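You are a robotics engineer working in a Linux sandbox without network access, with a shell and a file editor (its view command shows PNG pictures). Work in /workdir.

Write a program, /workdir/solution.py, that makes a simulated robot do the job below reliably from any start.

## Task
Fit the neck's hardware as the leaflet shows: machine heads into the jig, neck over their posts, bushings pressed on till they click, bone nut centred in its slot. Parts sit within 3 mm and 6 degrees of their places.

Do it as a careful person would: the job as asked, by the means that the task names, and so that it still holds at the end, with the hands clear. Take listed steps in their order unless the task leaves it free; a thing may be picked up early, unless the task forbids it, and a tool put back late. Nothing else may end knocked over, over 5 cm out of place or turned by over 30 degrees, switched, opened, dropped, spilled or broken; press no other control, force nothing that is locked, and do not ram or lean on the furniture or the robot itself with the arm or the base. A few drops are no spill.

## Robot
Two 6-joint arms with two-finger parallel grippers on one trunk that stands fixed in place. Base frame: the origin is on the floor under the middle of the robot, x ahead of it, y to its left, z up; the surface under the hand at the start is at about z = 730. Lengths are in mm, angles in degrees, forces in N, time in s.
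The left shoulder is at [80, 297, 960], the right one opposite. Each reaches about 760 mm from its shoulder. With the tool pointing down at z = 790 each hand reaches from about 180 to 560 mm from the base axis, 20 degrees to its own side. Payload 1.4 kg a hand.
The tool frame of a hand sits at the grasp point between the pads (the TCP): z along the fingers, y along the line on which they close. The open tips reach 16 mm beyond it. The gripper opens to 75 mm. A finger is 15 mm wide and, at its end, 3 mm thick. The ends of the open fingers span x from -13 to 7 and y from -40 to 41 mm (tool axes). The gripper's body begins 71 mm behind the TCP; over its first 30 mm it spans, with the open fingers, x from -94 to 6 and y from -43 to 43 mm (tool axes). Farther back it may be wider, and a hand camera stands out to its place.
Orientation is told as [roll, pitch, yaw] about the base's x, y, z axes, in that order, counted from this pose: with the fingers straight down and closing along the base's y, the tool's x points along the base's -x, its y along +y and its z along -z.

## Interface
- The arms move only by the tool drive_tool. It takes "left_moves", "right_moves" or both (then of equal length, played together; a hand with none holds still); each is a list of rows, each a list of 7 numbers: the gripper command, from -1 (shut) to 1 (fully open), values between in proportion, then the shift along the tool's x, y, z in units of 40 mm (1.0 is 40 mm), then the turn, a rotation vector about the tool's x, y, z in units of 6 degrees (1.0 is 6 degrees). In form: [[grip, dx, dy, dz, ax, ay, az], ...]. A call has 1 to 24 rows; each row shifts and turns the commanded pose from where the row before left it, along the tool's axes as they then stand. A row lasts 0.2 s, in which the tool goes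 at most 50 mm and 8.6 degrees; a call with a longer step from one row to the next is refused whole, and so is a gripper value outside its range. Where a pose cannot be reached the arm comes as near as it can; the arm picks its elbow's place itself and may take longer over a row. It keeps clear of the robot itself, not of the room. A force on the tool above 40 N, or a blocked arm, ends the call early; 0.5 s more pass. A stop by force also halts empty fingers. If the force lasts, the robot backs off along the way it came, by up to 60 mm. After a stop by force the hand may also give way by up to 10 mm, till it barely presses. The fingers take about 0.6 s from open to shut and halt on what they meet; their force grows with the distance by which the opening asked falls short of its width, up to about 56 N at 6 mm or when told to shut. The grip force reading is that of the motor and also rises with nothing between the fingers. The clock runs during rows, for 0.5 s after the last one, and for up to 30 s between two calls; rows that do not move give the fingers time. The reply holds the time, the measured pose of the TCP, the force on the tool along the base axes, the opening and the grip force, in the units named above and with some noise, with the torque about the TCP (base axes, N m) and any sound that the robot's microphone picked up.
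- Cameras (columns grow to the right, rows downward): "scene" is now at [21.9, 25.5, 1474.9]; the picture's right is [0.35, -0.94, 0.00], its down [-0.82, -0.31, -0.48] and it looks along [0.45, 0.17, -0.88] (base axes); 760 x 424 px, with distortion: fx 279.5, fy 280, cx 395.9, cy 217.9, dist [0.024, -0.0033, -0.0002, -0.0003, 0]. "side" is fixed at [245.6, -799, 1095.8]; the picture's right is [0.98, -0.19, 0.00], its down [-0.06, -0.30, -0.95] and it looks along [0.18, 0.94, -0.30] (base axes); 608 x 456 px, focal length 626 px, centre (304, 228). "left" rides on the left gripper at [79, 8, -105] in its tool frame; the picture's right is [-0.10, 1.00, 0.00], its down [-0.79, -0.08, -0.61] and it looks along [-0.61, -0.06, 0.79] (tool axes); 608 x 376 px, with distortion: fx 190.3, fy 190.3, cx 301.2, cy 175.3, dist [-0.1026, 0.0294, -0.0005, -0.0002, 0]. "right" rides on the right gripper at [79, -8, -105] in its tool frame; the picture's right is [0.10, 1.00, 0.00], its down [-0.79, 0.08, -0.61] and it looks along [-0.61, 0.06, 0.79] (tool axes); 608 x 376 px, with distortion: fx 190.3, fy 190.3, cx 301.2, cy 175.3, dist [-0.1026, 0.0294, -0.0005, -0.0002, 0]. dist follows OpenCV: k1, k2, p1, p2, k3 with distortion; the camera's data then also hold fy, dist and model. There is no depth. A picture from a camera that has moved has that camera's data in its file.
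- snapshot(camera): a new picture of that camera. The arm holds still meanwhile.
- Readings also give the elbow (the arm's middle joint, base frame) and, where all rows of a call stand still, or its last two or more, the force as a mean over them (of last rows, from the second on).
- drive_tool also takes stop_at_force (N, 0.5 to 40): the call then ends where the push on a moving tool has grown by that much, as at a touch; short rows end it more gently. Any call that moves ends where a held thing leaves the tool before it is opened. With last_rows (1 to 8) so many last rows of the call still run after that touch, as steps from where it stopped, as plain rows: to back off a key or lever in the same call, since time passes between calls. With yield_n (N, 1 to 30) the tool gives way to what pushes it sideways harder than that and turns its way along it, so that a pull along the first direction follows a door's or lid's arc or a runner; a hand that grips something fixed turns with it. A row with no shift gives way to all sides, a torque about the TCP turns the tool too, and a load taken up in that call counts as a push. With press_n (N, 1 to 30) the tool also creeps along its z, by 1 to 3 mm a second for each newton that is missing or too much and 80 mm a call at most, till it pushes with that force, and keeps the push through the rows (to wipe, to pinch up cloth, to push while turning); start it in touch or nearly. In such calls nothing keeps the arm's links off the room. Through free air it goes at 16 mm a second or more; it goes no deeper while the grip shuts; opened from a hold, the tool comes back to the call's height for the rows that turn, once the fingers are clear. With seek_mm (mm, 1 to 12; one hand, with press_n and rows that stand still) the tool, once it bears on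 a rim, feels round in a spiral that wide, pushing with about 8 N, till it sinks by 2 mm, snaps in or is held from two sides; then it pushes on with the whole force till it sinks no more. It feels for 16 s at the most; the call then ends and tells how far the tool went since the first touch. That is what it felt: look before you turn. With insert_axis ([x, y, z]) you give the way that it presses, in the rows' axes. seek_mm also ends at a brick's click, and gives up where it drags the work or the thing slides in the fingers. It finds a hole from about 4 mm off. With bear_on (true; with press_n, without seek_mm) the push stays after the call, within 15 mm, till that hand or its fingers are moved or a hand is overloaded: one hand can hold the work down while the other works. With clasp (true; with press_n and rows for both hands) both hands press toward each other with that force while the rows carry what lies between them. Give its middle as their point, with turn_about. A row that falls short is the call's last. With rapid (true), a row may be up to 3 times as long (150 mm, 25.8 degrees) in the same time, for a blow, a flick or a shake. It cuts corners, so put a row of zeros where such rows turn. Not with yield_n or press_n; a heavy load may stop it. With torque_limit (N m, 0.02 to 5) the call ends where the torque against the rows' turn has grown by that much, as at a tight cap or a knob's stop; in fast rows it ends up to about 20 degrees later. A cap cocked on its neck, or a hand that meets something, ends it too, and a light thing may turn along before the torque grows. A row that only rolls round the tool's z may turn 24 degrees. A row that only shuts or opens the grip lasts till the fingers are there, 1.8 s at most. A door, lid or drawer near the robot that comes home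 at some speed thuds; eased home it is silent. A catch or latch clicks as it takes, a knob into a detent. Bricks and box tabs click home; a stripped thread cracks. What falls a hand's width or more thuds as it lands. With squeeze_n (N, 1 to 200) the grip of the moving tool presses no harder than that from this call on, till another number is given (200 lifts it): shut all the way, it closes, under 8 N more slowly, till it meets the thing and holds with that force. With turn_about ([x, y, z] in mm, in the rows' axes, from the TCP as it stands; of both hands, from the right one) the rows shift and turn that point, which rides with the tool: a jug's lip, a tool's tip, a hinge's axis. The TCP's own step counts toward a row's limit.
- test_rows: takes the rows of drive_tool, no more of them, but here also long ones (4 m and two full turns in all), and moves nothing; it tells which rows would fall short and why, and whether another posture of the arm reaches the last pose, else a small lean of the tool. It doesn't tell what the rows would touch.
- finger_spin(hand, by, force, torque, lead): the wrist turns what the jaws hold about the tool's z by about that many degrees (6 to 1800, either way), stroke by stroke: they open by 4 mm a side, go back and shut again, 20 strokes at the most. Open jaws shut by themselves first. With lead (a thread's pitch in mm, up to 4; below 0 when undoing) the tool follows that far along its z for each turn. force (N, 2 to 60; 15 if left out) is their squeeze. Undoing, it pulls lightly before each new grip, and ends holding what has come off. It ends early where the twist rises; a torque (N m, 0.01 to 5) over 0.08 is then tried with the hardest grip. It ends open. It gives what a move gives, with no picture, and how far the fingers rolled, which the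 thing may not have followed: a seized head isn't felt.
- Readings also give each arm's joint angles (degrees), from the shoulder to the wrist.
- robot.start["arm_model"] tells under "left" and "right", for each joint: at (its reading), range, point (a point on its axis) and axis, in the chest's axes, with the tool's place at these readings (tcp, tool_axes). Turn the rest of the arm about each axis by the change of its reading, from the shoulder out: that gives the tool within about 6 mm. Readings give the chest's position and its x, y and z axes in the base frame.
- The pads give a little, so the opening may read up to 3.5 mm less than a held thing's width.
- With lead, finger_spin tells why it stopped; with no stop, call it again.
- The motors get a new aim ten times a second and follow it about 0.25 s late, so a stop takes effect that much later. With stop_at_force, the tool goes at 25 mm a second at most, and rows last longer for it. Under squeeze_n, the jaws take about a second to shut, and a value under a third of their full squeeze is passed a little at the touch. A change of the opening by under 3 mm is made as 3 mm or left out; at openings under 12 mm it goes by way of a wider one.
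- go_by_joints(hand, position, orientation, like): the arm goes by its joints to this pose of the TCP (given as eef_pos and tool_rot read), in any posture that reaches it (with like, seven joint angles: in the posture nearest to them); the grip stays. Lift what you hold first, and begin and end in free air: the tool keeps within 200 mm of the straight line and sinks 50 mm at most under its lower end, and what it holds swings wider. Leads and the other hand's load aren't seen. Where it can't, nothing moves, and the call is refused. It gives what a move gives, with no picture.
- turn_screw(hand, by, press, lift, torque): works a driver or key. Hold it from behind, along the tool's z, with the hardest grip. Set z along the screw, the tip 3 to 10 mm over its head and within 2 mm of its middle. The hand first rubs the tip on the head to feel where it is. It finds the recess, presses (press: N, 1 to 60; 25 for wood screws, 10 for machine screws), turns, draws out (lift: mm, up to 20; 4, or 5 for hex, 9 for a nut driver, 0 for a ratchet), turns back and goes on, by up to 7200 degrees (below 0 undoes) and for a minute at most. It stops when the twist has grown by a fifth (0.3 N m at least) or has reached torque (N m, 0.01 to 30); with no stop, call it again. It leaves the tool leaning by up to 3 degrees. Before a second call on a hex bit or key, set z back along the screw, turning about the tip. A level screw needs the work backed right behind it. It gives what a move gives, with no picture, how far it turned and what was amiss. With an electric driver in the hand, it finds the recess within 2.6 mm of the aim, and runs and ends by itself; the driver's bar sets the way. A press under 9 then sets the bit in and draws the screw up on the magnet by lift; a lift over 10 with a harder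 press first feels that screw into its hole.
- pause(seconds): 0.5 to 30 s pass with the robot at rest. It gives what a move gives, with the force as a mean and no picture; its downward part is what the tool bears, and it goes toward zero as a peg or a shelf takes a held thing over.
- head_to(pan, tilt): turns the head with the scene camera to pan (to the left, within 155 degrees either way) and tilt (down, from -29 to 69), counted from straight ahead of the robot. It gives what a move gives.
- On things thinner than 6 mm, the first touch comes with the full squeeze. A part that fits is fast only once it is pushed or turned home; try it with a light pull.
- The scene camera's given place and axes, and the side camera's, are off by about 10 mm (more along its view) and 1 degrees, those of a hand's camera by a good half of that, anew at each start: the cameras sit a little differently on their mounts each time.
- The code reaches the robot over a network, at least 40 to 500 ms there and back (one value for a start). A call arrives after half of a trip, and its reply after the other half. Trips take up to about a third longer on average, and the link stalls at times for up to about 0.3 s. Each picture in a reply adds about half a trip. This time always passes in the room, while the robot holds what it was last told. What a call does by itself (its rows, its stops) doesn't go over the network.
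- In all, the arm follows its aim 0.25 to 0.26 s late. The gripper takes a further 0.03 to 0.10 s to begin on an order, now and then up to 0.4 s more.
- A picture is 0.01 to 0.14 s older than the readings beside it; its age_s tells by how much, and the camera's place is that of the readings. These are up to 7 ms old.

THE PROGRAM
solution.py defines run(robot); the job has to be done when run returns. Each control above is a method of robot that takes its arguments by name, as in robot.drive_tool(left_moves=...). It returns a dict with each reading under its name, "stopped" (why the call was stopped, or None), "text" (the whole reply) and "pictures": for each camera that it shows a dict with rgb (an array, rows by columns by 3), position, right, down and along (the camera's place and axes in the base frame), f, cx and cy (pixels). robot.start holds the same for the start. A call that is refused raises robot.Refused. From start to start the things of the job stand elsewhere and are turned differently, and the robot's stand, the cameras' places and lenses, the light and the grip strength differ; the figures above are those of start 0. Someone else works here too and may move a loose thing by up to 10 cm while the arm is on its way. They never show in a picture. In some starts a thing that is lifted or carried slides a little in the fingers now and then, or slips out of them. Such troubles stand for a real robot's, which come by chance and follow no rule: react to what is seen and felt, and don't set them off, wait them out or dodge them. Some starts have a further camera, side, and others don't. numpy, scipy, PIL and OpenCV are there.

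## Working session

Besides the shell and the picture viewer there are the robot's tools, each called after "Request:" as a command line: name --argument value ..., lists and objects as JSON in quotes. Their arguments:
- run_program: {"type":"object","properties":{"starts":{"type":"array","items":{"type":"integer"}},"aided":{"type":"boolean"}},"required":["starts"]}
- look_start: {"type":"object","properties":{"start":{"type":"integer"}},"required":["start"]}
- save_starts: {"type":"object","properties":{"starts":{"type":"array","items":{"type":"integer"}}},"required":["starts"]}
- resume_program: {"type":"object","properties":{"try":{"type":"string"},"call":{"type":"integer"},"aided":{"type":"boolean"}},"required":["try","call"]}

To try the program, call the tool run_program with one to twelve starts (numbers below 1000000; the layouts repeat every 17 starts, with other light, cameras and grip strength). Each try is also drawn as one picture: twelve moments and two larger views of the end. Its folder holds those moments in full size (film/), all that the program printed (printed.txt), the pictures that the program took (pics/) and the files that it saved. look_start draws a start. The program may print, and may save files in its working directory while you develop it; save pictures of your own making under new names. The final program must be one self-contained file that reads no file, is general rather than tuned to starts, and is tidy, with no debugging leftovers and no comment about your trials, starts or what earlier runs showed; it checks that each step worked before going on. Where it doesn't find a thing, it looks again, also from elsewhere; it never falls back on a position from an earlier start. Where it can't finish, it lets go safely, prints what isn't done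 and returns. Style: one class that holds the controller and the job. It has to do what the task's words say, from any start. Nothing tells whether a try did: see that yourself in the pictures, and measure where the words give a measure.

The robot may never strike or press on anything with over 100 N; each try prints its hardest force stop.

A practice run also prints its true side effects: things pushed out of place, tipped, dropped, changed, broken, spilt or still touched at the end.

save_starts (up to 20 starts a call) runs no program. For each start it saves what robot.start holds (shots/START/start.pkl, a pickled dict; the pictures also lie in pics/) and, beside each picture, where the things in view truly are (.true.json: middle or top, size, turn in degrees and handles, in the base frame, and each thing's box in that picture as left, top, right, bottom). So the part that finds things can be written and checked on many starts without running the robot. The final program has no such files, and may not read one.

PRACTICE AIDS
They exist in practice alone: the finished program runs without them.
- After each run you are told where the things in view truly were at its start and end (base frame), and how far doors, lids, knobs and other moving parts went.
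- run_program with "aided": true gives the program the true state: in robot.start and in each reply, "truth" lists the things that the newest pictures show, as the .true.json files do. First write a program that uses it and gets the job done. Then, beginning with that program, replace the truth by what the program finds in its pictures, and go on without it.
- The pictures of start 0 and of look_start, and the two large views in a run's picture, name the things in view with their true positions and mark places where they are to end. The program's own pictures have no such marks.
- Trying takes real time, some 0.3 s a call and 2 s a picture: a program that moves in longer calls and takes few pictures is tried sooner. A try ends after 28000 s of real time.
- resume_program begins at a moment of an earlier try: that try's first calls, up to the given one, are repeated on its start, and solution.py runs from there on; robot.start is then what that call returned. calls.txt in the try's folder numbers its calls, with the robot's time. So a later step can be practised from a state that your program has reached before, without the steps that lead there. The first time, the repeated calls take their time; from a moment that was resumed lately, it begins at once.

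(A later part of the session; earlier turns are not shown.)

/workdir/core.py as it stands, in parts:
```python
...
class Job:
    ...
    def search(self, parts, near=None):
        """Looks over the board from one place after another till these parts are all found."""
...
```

View /workdir/v/a.png

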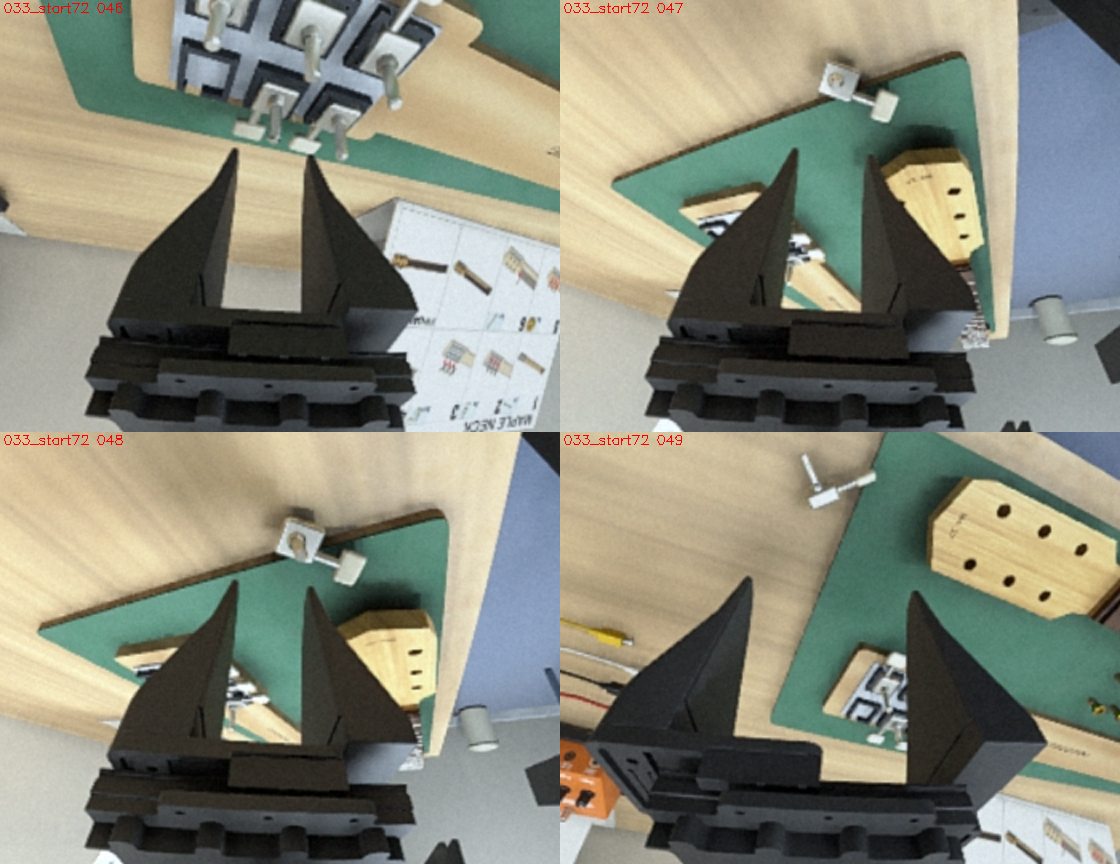

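```bash
cd /workdir; cat > dev/leans.py <<'E'
import re,sys
for f in sys.argv[1:]:
    L=open(f).read()
    for part in L.split('\nPLAN ')[1:]:
        if part[:4] not in('treb','bass'): continue
        n=part.split()[0];pre=part.split('in hand')[0]
        m=re.findall(r'VIEW (\d+)|match %s \[(\S+)\].*\n +%s True \[.*l(\S+)\] err (\[.*?\]) true.* l(\d+)'%(n,n),pre)
        views=[x[0] for x in m if x[0]];m=[x[1:] for x in m if x[1]]
        if m and int(m[-1][3])>3:
            found=re.search(r'FOUND %s \[.*l(\S+)\]'%n,L)
            w=re.search(r'fingers 0 -> (\S+)',part)
            print(f[5:16],n,views,'found',found[1],'looks',[(x[0],x[1]) for x in m],'true',m[-1][3],m[-1][2],'w',w and w[1],re.search(r'from \[\S+ \S+ \S+ (.*?)\]',part)[1])
E
python dev/leans.py runs/02[6-8]_*/log.txt runs/033_*/log.txt
```

```text
026_start21 bass10 ['35', '36'] found 9.0 looks [('0.97', '8.9'), ('0.92', '8.8')] true 9 [-0.3  0.6  0.2] w 4.7 y53 t12
026_start21 bass14 ['45', '46'] found 5.3 looks [('0.82', '9.1'), ('0.79', '11.9')] true 28 [1.8 2.2 1. ] w 4.7 y60 t15
026_start23 bass11 ['37', '38'] found 19.9 looks [('0.7', '19.7'), ('0.7', '19.7')] true 20 [-0.1  1.1 -0.7] w 4.4 y-41 t-2
026_start25 bass14 ['49', '50'] found 12.9 looks [('0.91', '14.0'), ('0.71', '13.9')] true 16 [0.8 1.2 0.3] w 4.6 y30 t33
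026_start26 bass14 ['45', '46'] found 21.8 looks [('0.76', '21.2'), ('0.71', '21.1')] true 21 [ 0.8  0.2 -0.6] w 4.7 y-40 t-5
026_start29 treb14 ['22', '23'] found 0.0 looks [('0.92', '11.0'), ('0.9', '11.6')] true 11 [-0.4 -0.5  0.6] w 4.5 y-36 t25
026_start29 bass12 ['56', '57'] found 15.3 looks [('0.87', '15.7'), ('0.75', '15.8')] true 17 [0.4 0.6 0.4] w 4.8 y-13 t6
026_start31 bass14 ['100', '101'] found 20.7 looks [('0.75', '21.0'), ('0.77', '21.4')] true 21 [-0.2  0.1  0. ] w 4.6 y-64 t-8
026_start33 bass11 ['41', '42'] found 9.9 looks [('0.96', '9.5'), ('0.88', '9.6')] true 10 [-0.1  0.9  0.3] w 4.5 y30 t14
027_start34 bass11 ['41', '42'] found 16.8 looks [('0.93', '17.0'), ('0.86', '17.3')] true 18 [-0.2  0.4 -0.7] w 4.8 y-26 t-6
027_start35 bass14 ['45', '46'] found 16.6 looks [('0.73', '18.9'), ('0.79', '19.1')] true 23 [0.4 0.6 0.2] w 4.7 y-36 t3
027_start38 bass9 ['35', '36'] found 9.5 looks [('0.95', '8.6'), ('0.95', '8.6')] true 9 [-0.6  0.6  0.2] w 4.8 y53 t12
027_start38 bass11 ['45', '46'] found 1.0 looks [('0.85', '9.2'), ('0.84', '14.8')] true 28 [0.8 1.5 1.9] w 4.8 y61 t9
027_start40 bass12 ['37', '38'] found 20.0 looks [('0.77', '20.2'), ('0.74', '20.4')] true 20 [ 0.1  0.4 -0.4] w 4.5 y-40 t-3
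027_start43 bass14 ['32', '33'] found 17.2 looks [('0.85', '18.0'), ('0.79', '18.4')] true 21 [-0.1  0.7 -0.3] w 4.6 y-29 t6
028_start46 bass11 ['38', '39'] found 17.6 looks [('0.93', '17.1'), ('0.79', '17.1')] true 17 [ 0.9  0.5 -0.7] w 4.8 y-13 t6
028_start48 bass14 ['43', '44'] found 16.0 looks [('0.69', '17.3'), ('0.66', '17.1')] true 21 [-0.5  0.9  0.2] w 4.8 y-50 t1
028_start50 bass11 ['33', '34'] found 9.7 looks [('0.94', '9.4'), ('0.74', '9.3')] true 10 [0.2 1.1 0.1] w 4.4 y30 t14
028_start51 bass12 ['37', '38'] found 14.1 looks [('0.84', '14.1'), ('0.89', '14.2')] true 18 [ 0.1  0.5 -3. ] w 4.6 y-27 t-4
028_start52 bass14 ['45', '46'] found 17.7 looks [('0.82', '19.0'), ('0.73', '19.4')] true 22 [ 0.6  0.4 -0.3] w 4.5 y-51 t-1
028_start55 bass10 ['36', '37'] found 8.5 looks [('0.97', '8.5'), ('0.92', '8.6')] true 9 [-0.7  0.6  0.3] w 4.6 y53 t12
028_start55 bass12 ['46', '47'] found 1.2 looks [('0.87', '9.2'), ('0.81', '15.3')] true 28 [0.7 1.4 2. ] w 4.6 y60 t10
028_start59 bass14 ['47', '48'] found 14.2 looks [('0.94', '15.0'), ('0.68', '15.2')] true 16 [ 1.4  1.5 -0.4] w 4.4 y31 t25
033_start72 bass10 ['36', '37'] found 8.7 looks [('0.99', '8.5'), ('0.87', '8.5')] true 9 [-0.5  0.5  0.4] w 4.6 y53 t12
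033_start72 bass14 ['47', '48'] found 4.4 looks [('0.8', '7.8'), ('0.77', '10.4')] true 28 [1.9 2.7 0.8] w 0.0 y60 t14
033_start74 bass12 ['38', '39'] found 19.9 looks [('0.75', '19.4'), ('0.8', '19.4')] true 20 [ 0.8 -0.3 -1.9] w 4.5 y-40 t-2
033_start76 bass11 ['42', '43'] found 17.1 looks [('0.91', '17.1'), ('0.69', '17.4')] true 16 [ 1.4  1.1 -0.3] w 4.7 y31 t32
033_start77 bass14 ['32', '33'] found 18.7 looks [('0.78', '19.1'), ('0.73', '19.6')] true 21 [ 0.5  0.6 -0.1] w 4.5 y-43 t-1
033_start80 bass11 ['37', '38'] found 17.4 looks [('0.85', '17.1'), ('0.69', '17.0')] true 17 [ 0.8  0.5 -0.5] w 4.8 y-11 t7
033_start82 bass14 ['39', '40'] found 17.7 looks [('0.74', '17.7'), ('0.75', '17.7')] true 21 [-0.5  0.9 -0.3] w 4.8 y-49 t-0
```

```bash
cd /workdir; for s in 033_start72 028_start55 027_start38 026_start21; do echo == $s; awk '/^FOUND/{exit} /^VIEW/{v=$2} /match (treb|bass)/{b=b"\n"$0} /choose (treb|bass)/{if($0~/l28/)print "view",v,b"\n"$0; b=""}' runs/$s/log.txt | cut -c1-140; done
```

```text
== 033_start72
view 7 
    match treb14 [0.76] [136.] surp 3.0 [ 1.36 -8.92  0.97 -3.28 -2.16 -1.39]
    match bass14 [0.91] [129.] surp 1.0 [ 1.2  -0.5   0.2  -4.39 -0.44  0.26]
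    match treb14 [0.72] [143.] surp 2.8 [ 3.07 -8.31  1.36 -3.61  0.88 -0.09]
    match bass14 [0.88] [137.] surp 1.8 [ 2.07 -0.09  0.85 -3.22  5.4   1.6 ]
    match treb14 [0.6] [111.] surp 2.6 [ 6.02 -0.72 -1.02 -1.63 -2.39 -8.1 ]
    match bass14 [0.86] [133.] surp 2.5 [ 4.47 -0.1  -0.09 -3.15  4.45  4.57]
    match bass14 [0.91] [129.] surp 1.0 [ 1.2  -0.5   0.2  -4.39 -0.44  0.26]
   choose bass14 True [-87.8 -383.9 -7.1 y135.3 l4.4] err [ 3.3  4.7 -3.4] true bass [392.0, -227.0, 754.0] y45.0 l28
== 028_start55
view 3 
    match treb12 [0.77] [206.] surp 3.0 [ 0.32 -7.97 -1.14 -5.85  0.81 -5.11]
    match bass12 [0.88] [186.] surp 1.7 [ 1.43  3.48 -1.23 -0.01  1.11 -6.56]
    match treb12 [0.6] [177.] surp 3.2 [ 2.01 -8.01 -0.65 -1.14  1.13 -4.31]
    match bass12 [0.73] [193.] surp 1.8 [ 3.04  2.62 -0.59 -1.93  1.24 -5.42]
    match treb12 [0.45] [150.] surp 4.2 [  5.46 -12.65  -1.87  -5.95  -0.54   1.77]
    match bass12 [0.65] [158.] surp 2.6 [ 5.08  1.69  0.06 -2.64  4.8  -4.94]
    match bass12 [0.88] [186.] surp 1.7 [ 1.43  3.48 -1.23 -0.01  1.11 -6.56]
   choose bass12 True [-90.2 -385.1 -1.2 y135.9 l1.1] err [-2.5 -9.3  1.9] true bass [393.0, -227.0, 754.0] y45.0 l28
== 027_start38
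view 3 
    match treb11 [0.77] [186.] surp 3.1 [ 0.02 -8.04 -1.36 -5.89  1.2  -5.17]
    match bass11 [0.86] [174.] surp 1.7 [ 1.2   3.42 -1.33  0.34  0.88 -6.54]
    match treb11 [0.65] [187.] surp 3.2 [ 2.15 -8.94 -1.12 -3.19  0.83 -3.44]
    match bass11 [0.8] [185.] surp 1.7 [ 2.69  1.5  -0.96 -2.13  2.03 -4.59]
    match treb11 [0.45] [142.] surp 4.3 [  5.74 -12.45  -2.07  -5.2   -0.4    1.39]
    match bass11 [0.63] [151.] surp 2.7 [ 5.26  1.78  0.17 -1.79  5.3  -5.21]
    match bass11 [0.86] [174.] surp 1.7 [ 1.2   3.42 -1.33  0.34  0.88 -6.54]
   choose bass11 True [-90.0 -385.2 -1.3 y136.0 l0.9] err [-9.7 -0.3  1.7] true bass [393.0, -227.0, 754.0] y45.0 l28
== 026_start21
view 7 
    match treb14 [0.68] [122.] surp 2.8 [ 1.3  -7.38  0.94 -3.34 -3.96 -2.99]
    match bass14 [0.95] [121.] surp 1.2 [ 1.1  -0.37  0.27 -5.29 -0.77  0.32]
    match treb14 [0.57] [120.] surp 2.5 [ 3.34 -0.87 -0.25  0.76 -3.97 -9.34]
    match bass14 [0.91] [131.] surp 1.7 [ 2.05 -0.01  0.49 -4.12  4.06  1.96]
    match treb14 [0.53] [102.] surp 2.5 [ 5.51 -0.18 -1.09 -0.38 -2.58 -7.99]
    match bass14 [0.82] [133.] surp 2.4 [ 4.1   0.22  0.01 -2.93  4.29  4.86]
    match bass14 [0.95] [121.] surp 1.2 [ 1.1  -0.37  0.27 -5.29 -0.77  0.32]
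   choose bass14 True [-87.9 -383.7 -7.1 y135.4 l5.3] err [ 2.1  4.5 -3.2] true bass [393.0, -227.0, 754.0] y45.0 l28
```

```bash
cd /workdir && ls && wc -l src/* && cat src/f_find*
```

```text
base.py
core.py
crop.py
dev
dump.py
fing.py
finger.pkl
fit1.py
fit2.py
g.pkl
geo.py
hv.pkl
kin.py
mk.py
mk.sh
mont.py
old
ortho.py
pics
plot.py
poses.pkl
poses2.pkl
rep.py
runs
shots
solution.py
src
src_026
src_028
src_old
start0
t.py
t2.py
tab.py
v
vis.py
  102 src/a_geom.py
  208 src/b_shapes.py
  176 src/c_image.py
   58 src/c_kinds.py
  276 src/d_state.py
  248 src/e_motion.py
  167 src/f_find.py
   94 src/g_plan.py
  353 src/h_job.py
 1682 total
    # ---- finding things

    def find_lost(self):
        """Finds every thing whose place is not known: at first all of them, later what has moved."""
        if not (self.neck.found and self.jig.found):
            self.overview()
        small = [part for part in self.parts if part is not self.neck]
        if self.jig_rest is None:
            self.search(small)
            self.neck_rest, self.jig_rest = self.neck.local, self.jig.local
            self.stands = [(stand_shape(part.name), part.local) for part in self.parts if part.kind is not HEAD]
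        for part in small:
            if not part.found:
                self.search([part], self.between(self.board, part)[0][:3, 3])

    def overview(self):
        """Finds the board, the neck and the jig with the head's camera."""
        for hand in self.hands:
            self.park(hand)
        sought = [thing for thing in (self.board, self.neck, self.jig) if not thing.found]
        for direction in (None, (15, 58), (-15, 58), (0, 45), (40, 50), (-40, 50)):
            if direction:
                self.take(self.robot.head_to(pan=direction[0], tilt=direction[1]))
            view = self.view(self.head_camera)
            self.suppose(self.head_camera, None, camera_pose(view.lens), spread((10, 10, 15), 1.0))
            if self.find_big_things(view):
                return
            for thing in sought:
                thing.found = False
        raise RuntimeError("the board, the jig or the neck is not to be seen")

    def find_big_things(self, view):
        first = not self.board.found
        if first:
            level = flat(450, 0, TABLE_HEIGHT + BOARD_THICKNESS)
            felt = felt_in(view, invert(self.place(view.camera)) @ level)
            if felt is None:
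                return False
            self.suppose(self.board, None, level @ felt, spread((5, 5, 3), (0.05, 0.05, 0.5)))
            self.board.found = True
        else:
            self.track(view, self.board)
        for thing, height, top in ((self.neck, NECK_BLOCKS, 19), (self.jig, 0, 12)):
            if thing.found:
                continue
            frame = self.between(view.camera, self.board)[0] @ flat(z=height + top)
            yaws = np.add.outer((0, 180), np.arange(-30, 31, 1.5)).ravel()
            taken = [self.between(self.board, other)[0] for other in (self.neck, self.jig) if other.found]
            places = [place for _, _, place in
                      sightings(view, frame, (340, 500), 4.0, yaws, RED, [stamp(thing.form, flat(), 4.0, 12)])
                      if not first or all(abs(carry(invert(other) @ place, (0, 250, 0))[0]) > 50 for other in taken)]
            if not places:
                return False
            self.suppose(thing, self.board, flat(z=height) @ places[0], np.zeros(6))
            self.doubt(thing, spread((4, 6, 0.3), (0.03, 0.03, 1)), flat(y=250))
            if thing is self.neck and not first:   # it may have come off its blocks
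                self.doubt(thing, spread((0, 0, 8), (2, 3, 0)), flat(y=250))
            thing.found = True
        self.track(view, self.neck, self.jig)
        if first:
            for thing in (self.neck, self.jig):
                self.attach(thing, None)
            self.doubt(self.board, LYING * [10, 10, 0, 0, 0, 1.5])
            for thing in (self.neck, self.jig):
                self.attach(thing, self.board)
            self.track(view, self.board)
        return (self.match(view, [self.board, self.jig, self.neck]).share > (0.75, 0.65, 0.55)).all()

    def look_down_at(self, point, hands=None, distance=120.0):
        """Brings a camera over a point of the board, as nearly straight over it as the arms allow."""
        poses = holding(carry(self.place(self.board), point), (0, 0, distance), LEVEL_GRIPS)
        hand, goal = self.easiest(hands or self.hands, poses, ((TILTS + 5) / 20) ** 2)
        if hand is None:
            return None
        self.make_way(hand)
        hand.grip = 1.0
        self.travel(hand, goal)
        return self.look(hand)

    def search(self, parts, near=None):
        """Looks over the board from one place after another till these parts are all found."""
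        stations = [(-30, y, 0) for y in (-320, -190, -60, 70)]
        stations += [(x, y, 0) for x in (-110, 70) for y in (-390, -260, -130, 0, 130, 260)]
        if near is not None:
            stations = [(*near[:2], 0)] + sorted(stations, key=lambda at: np.linalg.norm(at - near))
        for station in stations:
            sought = [part for part in parts if not part.found]
            view = self.look_down_at(station) if sought else None
            if view is not None:
                for sort in (HEAD, BUSHING, NUT):
                    self.find_parts(view, [part for part in sought if part.kind is sort], station, near is None)
        for part in parts:
            if not part.found:
                raise RuntimeError("a %s is not to be found" % part.name)

    def find_parts(self, view, parts, station, as_laid_out):
        """Finds as many of these parts of one kind as show in a picture round a point of the board."""
        if not parts:
            return
        sort, tried, dismissed = parts[0].kind, [], []
        level = flat(*station[:2], sort.level + STAND_HEIGHT * (as_laid_out and sort is not HEAD))
        stamps = [stamp(form, flat(), 1.5, 6) for form in sort.forms]
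        eye = self.between(self.board, view.camera)[0]
        yaws = np.arange(0, sort.yaw_range, 7.5) - 90 * (sort is NUT)
        for score, number, seen in sightings(view, invert(eye) @ level, (150, 150), 1.5, yaws, sort.tint, stamps):
            if not parts or len(tried) > 7 or score < sort.likeness:
                break
            points = carry(level @ seen, sort.forms[number].points)
            middle = points.mean(0)
            if (sum(np.linalg.norm(middle - at) < 12 for at in tried) > 1
                    or any(np.linalg.norm(middle - at) < 8 for at in dismissed)):
                continue
            others = [thing for thing in self.things[1:] if as_laid_out or thing.name not in ("jig", "neck")]
            hidden = cast(self.scene(view.camera)[-2:], np.zeros(3), carry(invert(eye), points))[0] < 1
            if hidden.mean() > 0.05 or heights(self.on_board(others), points)[0].max() > -20:
                dismissed.append(middle)
                continue
            tried.append(middle)
            if self.choose(view, parts[0], self.guesses(parts[0], level @ seen, eye[:3, 3], as_laid_out)):
                parts = parts[1:]

    def on_board(self, things):
        """Things as shapes with their poses in the board's frame."""
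        return [(thing.form, self.between(self.board, thing)[0]) for thing in things]

    def obstacles(self, ignored):
        return self.stands + self.on_board(thing for thing in self.things if thing is not ignored)

    def guesses(self, part, seen, eye, as_laid_out):
        """The ways in which a part may lie whose top shows at a pose: (shape, pose, sigma)."""
        sort, ray = part.kind, seen[:3, 3] - eye
        upright = seen @ flat(z=-sort.level)
        if as_laid_out and sort is not HEAD:
            return [(sort.forms[0], upright, spread((2.5, 2.5, 0.1), (0.5, 0.5, 4 * (sort is NUT))))]
        obstacles, underside = self.obstacles(part), sort.forms[0].skin[sort.forms[0].skin[:, 2] < 7.5]
        ground = heights(obstacles, carry(upright, underside))[0]
        leans, sigma = [np.zeros(3)], spread((2.5, 2.5, 0.2), (0.2, 0.2, 5 * (sort is not BUSHING)))
        if sort is HEAD and np.ptp(ground) > 2:
            axis = np.cross((ground - ground.mean()) @ carry(upright, underside), UP)
            leans, sigma = np.outer((0, 10, 20), axis / (np.linalg.norm(axis) + 1e-9) * DEG), spread((3, 3, 2), 5)
        found = []
        for lean in leans:
            place = pose(upright[:3, 3], turn(lean) @ upright[:3, :3])
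            points = carry(place, underside)
            rise = (heights(obstacles, points)[0] - points[:, 2]).max()
            found += [(form, pose(ray * rise / ray[2]) @ place, sigma) for form in sort.forms]
        return found

    def choose(self, view, part, guesses):
        """Takes the guess that fits a picture best as a part's place, if it fits well enough."""
        def tried(form, place, sigma):
            part.form = form
            self.suppose(part, self.board, place, np.zeros(6))
            self.doubt(part, sigma, pose(form.points.mean(0)))
            return self.match(view, [part])
        results = [tried(*guess) for guess in guesses]
        best = int(np.argmax([result.share[0] * (result.length[0] > 20) for result in results]))
        part.found = results[best].share[0] > part.kind.share and results[best].length[0] > 20
        if part.found:
            self.learn(*tried(*guesses[best]).lesson)
            part.found = not (part is self.nut and self.like_a_fret(part))
        return part.found

    def like_a_fret(self, part):
        seen = self.between(self.neck, part)[0]
        return abs(seen[0, 3]) < 30 and seen[1, 3] > 105 and abs(seen[0, 0]) > 0.97
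```

```bash
cd /workdir && cat src/h_job*
```

```text
    # ---- carrying parts

    def other(self, hand):
        return self.hands[hand is self.hands[0]]

    def make_way(self, hand):
        if self.other(hand) is not self.watcher:
            self.park(self.other(hand))

    def see(self, hand, part, base=None):
        """Looks for a part with a hand's camera, and with the other's if that one watches."""
        view = self.look(hand)
        if self.watcher:
            self.look(self.watcher)
        if base is not None and base.name == HEAD.name:
            self.track(view, base, play=0.5)
        if part is self.neck or part is self.jig:
            return True
        if part.parent is hand and part.kind is not HEAD:   # the fingers hide too much to doubt the grip
            if part.kind is BUSHING:
                self.track(view, part, play=3.0)
            return True
        return self.track(view, part) or self.track(view, part, play=9.0)

    def expect(self, hand, part):
        if not self.see(hand, part):
            part.found = False
            raise RuntimeError("a %s is not where it was" % part.name)

    def holds(self, hand, part):
        return part.kind.width[0] < self.opening(hand) < part.kind.width[1]

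    def watch_held(self, hand, part, shift, base=None):
        self.loosen(part, shift)
        if not (self.holds(hand, part) and self.see(hand, part, base)):
            raise RuntimeError("a %s is not in the fingers as it should be" % part.name)

    def reach_for(self, hand, thing, grip, pad, opening, depth):
        """Brings the open fingers round a thing, looking again on the way."""
        self.make_way(hand)
        hand.grip = opening / 37.5 - 1
        self.travel(hand, flat(z=55) @ self.place(thing) @ grip)
        self.expect(hand, thing)
        allowance = 0.0
        for _ in range(4):
            self.move(hand, self.over(hand, self.place(thing) @ grip, 18), step=12.0)
            self.expect(hand, thing)
            goal = self.place(thing) @ grip
            if self.solve(hand, goal)[1] > 1:
                break
            self.trim(hand, goal, pad, 0.7)
            for _ in range(2):
                self.lower(hand, flat(z=allowance) @ goal, pad)
                too_low = gap(goal, self.place(hand))[2]
                if too_low > -depth:
                    break
            if abs(too_low) < depth:
                return
            allowance += np.clip(0.6 * too_low, -1, 2)
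        raise RuntimeError("the fingers do not get round a %s" % thing.name)

    def pick(self, hand, part, grip):
        sort = part.kind
        self.reach_for(hand, part, grip, sort.pad, sort.opening, sort.depth)
        base, part.seat = part.parent, None
        self.attach(part, hand)
        hand.lead[LOAD] += sort.weight
        hand.lead_cover[LOAD, LOAD] += (0.1 * sort.weight) ** 2
        self.set_fingers(hand, 0)
        if not self.holds(hand, part):
            part.found = False
            self.release(hand, part, base)
            raise RuntimeError("the fingers did not close on a %s" % part.name)
        if part is not self.neck:
            self.square_up(part)
        self.loosen(part, 0.6)
        self.rise(hand, 20)
        self.watch_held(hand, part, 0.2)

    def release(self, hand, part, base):
        self.attach(part, base)
        hand.lead[LOAD] -= part.kind.weight
        self.set_fingers(hand, part.kind.opening)
        self.rise(hand, 25)

    def lay(self, hand, part, spot):
        """Puts a held part down at a place on the board."""
        def goal(height):
            return self.place(self.board) @ flat(z=height) @ spot @ invert(part.local)

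        self.travel(hand, goal(25))
        self.loosen(part, 0.3)
        self.see(hand, part)
        self.move(hand, self.over(hand, goal(0), 8), step=8.0)
        self.lower(hand, goal(-1), part.local[:3, 3], 3.0, False)
        self.release(hand, part, self.board)
        self.suppose(part, self.board, flat(*(part.local - spot)[:2, 3]) @ spot, spread(0.2, 0.1))
        self.loosen(part, 1.5)

    def put(self, hand, part, base, seat):
        """Lowers a held part into a seat, trying a little aside where it does not go in, and lets go."""
        sort = part.kind

        def goal(height, aside=(0, 0)):
            shift = flat(yaw=yaw_of(self.pinch(part))) @ flat(*aside)
            return self.place(base) @ seat @ flat(*shift[:2, 3], height) @ invert(part.local)

        self.travel(hand, goal(sort.entry + 25))
        self.watch_held(hand, part, 0.3, base)
        for aside in (ASIDES[:6, ::-1] * 0.6 if part is self.nut else ASIDES) * sort.aim:
            q, miss = self.solve(hand, goal(sort.entry))
            if miss > 1 or q[2] < WORKING_ELBOW:
                break
            self.move(hand, self.over(hand, goal(sort.entry, aside), 7), step=6.0)
            for _ in range(3):
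                self.watch_held(hand, part, 0.1, base)
                if self.trim(hand, goal(sort.entry, aside), part.local[:3, 3], sort.aim) < sort.recheck:
                    break
            self.lower(hand, goal(sort.entry - 3, aside), part.local[:3, 3], sort.entry - 3 + sort.overrun, False)
            self.loosen(self.jig, 0.3)
            x, y, z = (invert(seat) @ self.between(base, part)[0])[:3, 3]
            if z < sort.home and np.hypot(x, y) < 4 and self.holds(hand, part):
                return self.release(hand, part, base)
            self.rise(hand, 15)
            self.loosen(part, 0.5)
        raise RuntimeError("a %s does not go into its place" % part.name)

    def sits(self, part, seat):
        off = np.abs(untwist(invert(seat) @ part.local))
        return (off < spread(2.2, 1.0 if part is self.neck else 5.0)).all()

    def nut_is_centred(self, hand):
        """Finds by its ends where the nut stands along its slot."""
        def tried(x):
            self.suppose(self.nut, self.neck, flat(x) @ NUT_SEAT, SEATED[NUT.name])
            return self.match(view, [self.nut])

        if abs(self.nut.local[1, 3] - NUT_SLOT[1]) > 2.5:
            return False
        view, self.nut.form = self.look(hand), NUT_IN_SLOT
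        result = tried(max(range(-8, 9, 2), key=lambda x: tried(x).share[0]))
        self.nut.form, self.nut.found = NUT.forms[0], result.share[0] > 0.6
        if self.nut.found:
            self.learn(*result.lesson)
        return self.nut.found and abs(self.nut.local[0, 3]) < NUT_PLAY

    def carry_on(self, part, base, seat, keep_clear=None):
        """One carry of a part toward a seat. Tells whether the part sits there now."""
        hand, grip, frame, local = self.plan(part, base, seat, keep_clear)
        if part is self.neck:
            self.watcher = self.other(hand)
        self.pick(hand, part, grip)
        if frame is self.board:
            self.lay(hand, part, local)
            return False
        self.put(hand, part, base, local)
        if part.kind is not BUSHING:
            self.doubt(part, spread(0.7, 0.2 if part is self.neck else 1.5))
            self.expect(hand, part)
            if not (self.nut_is_centred(hand) if part is self.nut else self.sits(part, seat)):
                return False
        part.seat = seat
        self.suppose(part, base, local, SEATED[part.name])
        return True

    # ---- mishaps

    def set_down(self, hand, part):
        """Gets rid of a held part: the neck goes back where it lay, another onto the free felt."""
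        spots = np.array([self.neck_rest] if part is self.neck else
                         [spot @ flat(yaw=yaw) for spot, fits in self.free_spots(part, []) for yaw in YAWS[fits]])
        goals = self.place(self.board) @ spots @ invert(part.local)
        ways = np.linalg.norm(gap(goals, self.place(hand)) / spread(300, 120), axis=1)
        index = next((i for i, in cheapest(self.effort(hand, goals) + ways)
                      if not self.clashes(part, goals[i:i + 1])[0]), None)
        if index is not None:
            return self.lay(hand, part, spots[index])
        spot = pose(spots[ways.argmin(), :3, 3], self.between(self.board, part)[0][:3, :3])
        self.lay(hand, part, flat(z=spot[2, 3] - carry(spot, part.form.corners)[:, 2].min()) @ spot)
        part.found = False

    def empty_hands(self):
        self.watcher = None
        for part in self.parts:
            hand = part.parent
            if hand.errors is not None and self.opening(hand) > part.kind.width[0]:
                self.set_down(hand, part)
            elif hand.errors is not None:
                part.found = False
                self.release(hand, part, self.board)

    def persist(self, step):
        """Repeats a step till it tells that it is done. Clears up after mishaps and finds what they lost."""
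        trouble = "it does not stay in its place"
        for _ in range(TRIES):
            try:
                self.empty_hands()
                self.find_lost()
                if step():
                    return
            except RuntimeError as error:
                trouble = error
        raise RuntimeError(trouble)

    # ---- the job

    def survey(self):
        for hand in self.hands:
            self.calibrate_camera(hand, self.view(hand.camera, self.robot.start["pictures"][hand.name]))
        for hand in self.hands:
            self.take_aim(hand)
        self.persist(lambda: True)

    def draw_jig_near(self):
        """Pulls the jig by a pocket as far as its far pockets need to come into reach."""
        far = carry(self.place(self.jig), [(POST_ROW, y, 0) for y in (-POST_PITCH, 0, POST_PITCH)])
        reach = np.min([np.linalg.norm((far - hand.pivots[0])[:, :2], axis=1) for hand in self.hands], 0).max()
        way = min(reach - EASY_REACH, MOST_PULL + (self.jig.local - self.jig_rest)[0, 3])
        if way < 12:
            return True
        swept = [(self.jig.form, self.jig.local @ flat(x=-share * way)) for share in (0.5, 1.0, 1.2)]
        for head in self.heads:
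            if heights(swept, carry(self.between(self.board, head)[0], head.form.corners))[0].max() > 0:
                seat = next(seat for form, seat in HEAD_SEATS if form is head.form)
                return self.carry_on(head, self.jig, seat, keep_clear=swept)
        hand, goal = self.easiest(self.hands, self.place(self.jig) @ JIG_GRIPS, 0.0)
        if hand is None:
            raise RuntimeError("the jig is out of reach")
        self.reach_for(hand, self.jig, invert(self.place(self.jig)) @ goal, FINGER_CORNER, POST_PITCH, 2.0)
        self.set_fingers(hand, 0)
        start, pull = self.place(hand), 0.0
        try:
            while self.opening(hand) > 20 and pull < way + 50 and gap(start, self.place(hand))[0] < way - 4:
                pull += way - gap(start, self.place(hand))[0]
                self.follow(hand, self.line(hand, hand.q, flat(-pull, 0, -2) @ start, 6.0), False)
        finally:
            moved = gap(self.place(hand), start)
            self.jig.local = flat(*moved[:2]) @ self.jig.local @ flat(yaw=moved[0] / 530 / DEG)
            self.doubt(self.jig, LYING * [3, 3, 0, 0, 0, 1.5])
            self.command(hand, [self.lead(hand, hand.q)] * 2)
            self.set_fingers(hand, POST_PITCH)
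            self.rise(hand, 40)
        self.look(hand)
        return False

    def fit_head(self):
        """One step toward filling the jig's next empty pocket. Tells whether a head sits in it."""
        loose = [head for head in self.heads if head.seat is None]
        form, seat = next((form, seat) for form, seat in HEAD_SEATS
                          if all(head.seat is not seat for head in self.heads))
        fitting = [head for head in loose if head.form is form]
        if not fitting:
            for head in loose:
                head.found = False
            raise RuntimeError("the machine heads are not three of each hand")

        def order(head):
            seen = self.between(self.jig, head)[0]
            return abs(seen[0, 3]) > 50, abs(wrap(yaw_of(seen) - yaw_of(seat)))   # first any that lies on the jig

        return self.carry_on(min(fitting, key=order), self.jig, seat)

    def fit_heads(self):
        while any(head.seat is None for head in self.heads):
            self.persist(self.fit_head)

    def fit_neck(self):
        """Checks the heads from above with the right hand, which stays to watch the neck go over their posts."""
        view = self.look_down_at(carry(self.between(self.board, self.jig)[0], (-20, -30, 40)), self.hands[1:], 130.0)
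        if view is not None and abs(self.between(self.jig, self.neck)[0][0, 3]) > 80:
            for head in self.heads:
                head.found = self.track(view, head)
                if not (head.found and self.sits(head, head.seat)):
                    head.seat = None
        if any(head.seat is None for head in self.heads):
            self.fit_heads()
            return False
        return self.carry_on(self.neck, self.jig, NECK_SEAT)

    def press(self, bushing):
        """Presses a bushing's flange with the corners of both fingers, one on each side of the post."""
        def goal(axes):
            return holding(carry(self.place(bushing), (0, 0, 10)), FINGER_CORNER, axes)

        hand, first = self.easiest(self.hands, goal(LEVEL_GRIPS), np.where(TILTS > 5, (TILTS - 12) / 12, np.inf) ** 2)
        if hand is None:
            raise RuntimeError("a bushing is out of reach")
        axes = first[:3, :3]
        self.make_way(hand)
        hand.grip = PRESS_OPENING / 37.5 - 1
        self.travel(hand, flat(z=35) @ first)
        seen = self.match(self.look(hand), [bushing])
        if bushing.presses and seen.length[0] > 6 and seen.share[0] < 0.4:
            bushing.seat, bushing.found, bushing.presses = None, False, 0
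            raise RuntimeError("a bushing is not on its post")
        self.move(hand, self.over(hand, goal(axes), 16), step=12.0)
        self.look(hand)
        self.trim(hand, goal(axes), FINGER_CORNER, 0.6)
        self.lower(hand, goal(axes), FINGER_CORNER, 3.0, False)
        if gap(self.place(hand), goal(axes))[2] < 7.5:
            self.push(hand, FINGER_CORNER, min(FIRST_PRESS + 3 * bushing.presses, HARDEST_PRESS))
        bushing.presses += 1
        self.loosen(self.jig, 0.5)
        self.rise(hand, 22)

    def fit_bushing(self, head):
        """One step toward a pressed bushing on a head's post. Tells whether it has clicked."""
        bushing = next((part for part in self.bushings if part.parent is head and part.seat is not None), None)
        if bushing is None:
            bushing = min((part for part in self.bushings if part.seat is None),
                          key=lambda part: np.linalg.norm(self.between(head, part)[0][:3, 3]))
            self.click_heard = False
            if not self.carry_on(bushing, head, BUSHING_SEAT):
                return False
        if not (self.click_heard or bushing.clicked):
            self.press(bushing)
        bushing.clicked |= self.click_heard
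        return bushing.clicked

    def work(self):
        if self.jig_rest is None:
            self.survey()
        if all(head.seat is None for head in self.heads):
            self.persist(self.draw_jig_near)
        self.fit_heads()
        if self.neck.seat is None:
            self.persist(self.fit_neck)
            for head in self.heads:
                self.doubt(head, SEATED[HEAD.name])
        for head in sorted(self.heads, key=lambda head: -head.local[0, 3]):
            self.persist(lambda: self.fit_bushing(head))
        if self.nut.seat is None:
            self.persist(lambda: self.carry_on(self.nut, self.neck, NUT_SEAT))

    def finish(self):
        """Lets go of everything, takes the hands away, and prints what is not done."""
        for step in (self.empty_hands, self.empty_hands, *(lambda hand=hand: self.park(hand) for hand in self.hands)):
            try:
                step()
            except RuntimeError as trouble:
                print("While clearing away:", trouble)
        for part in self.parts:
            if part.seat is None or part.kind is BUSHING and not part.clicked:
                print("Not done: a %s is not fitted." % part.name)


def run(robot):
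    job = Job(robot)
    try:
        job.work()
    except RuntimeError as trouble:
        print("Giving up:", trouble)
    job.finish()
```

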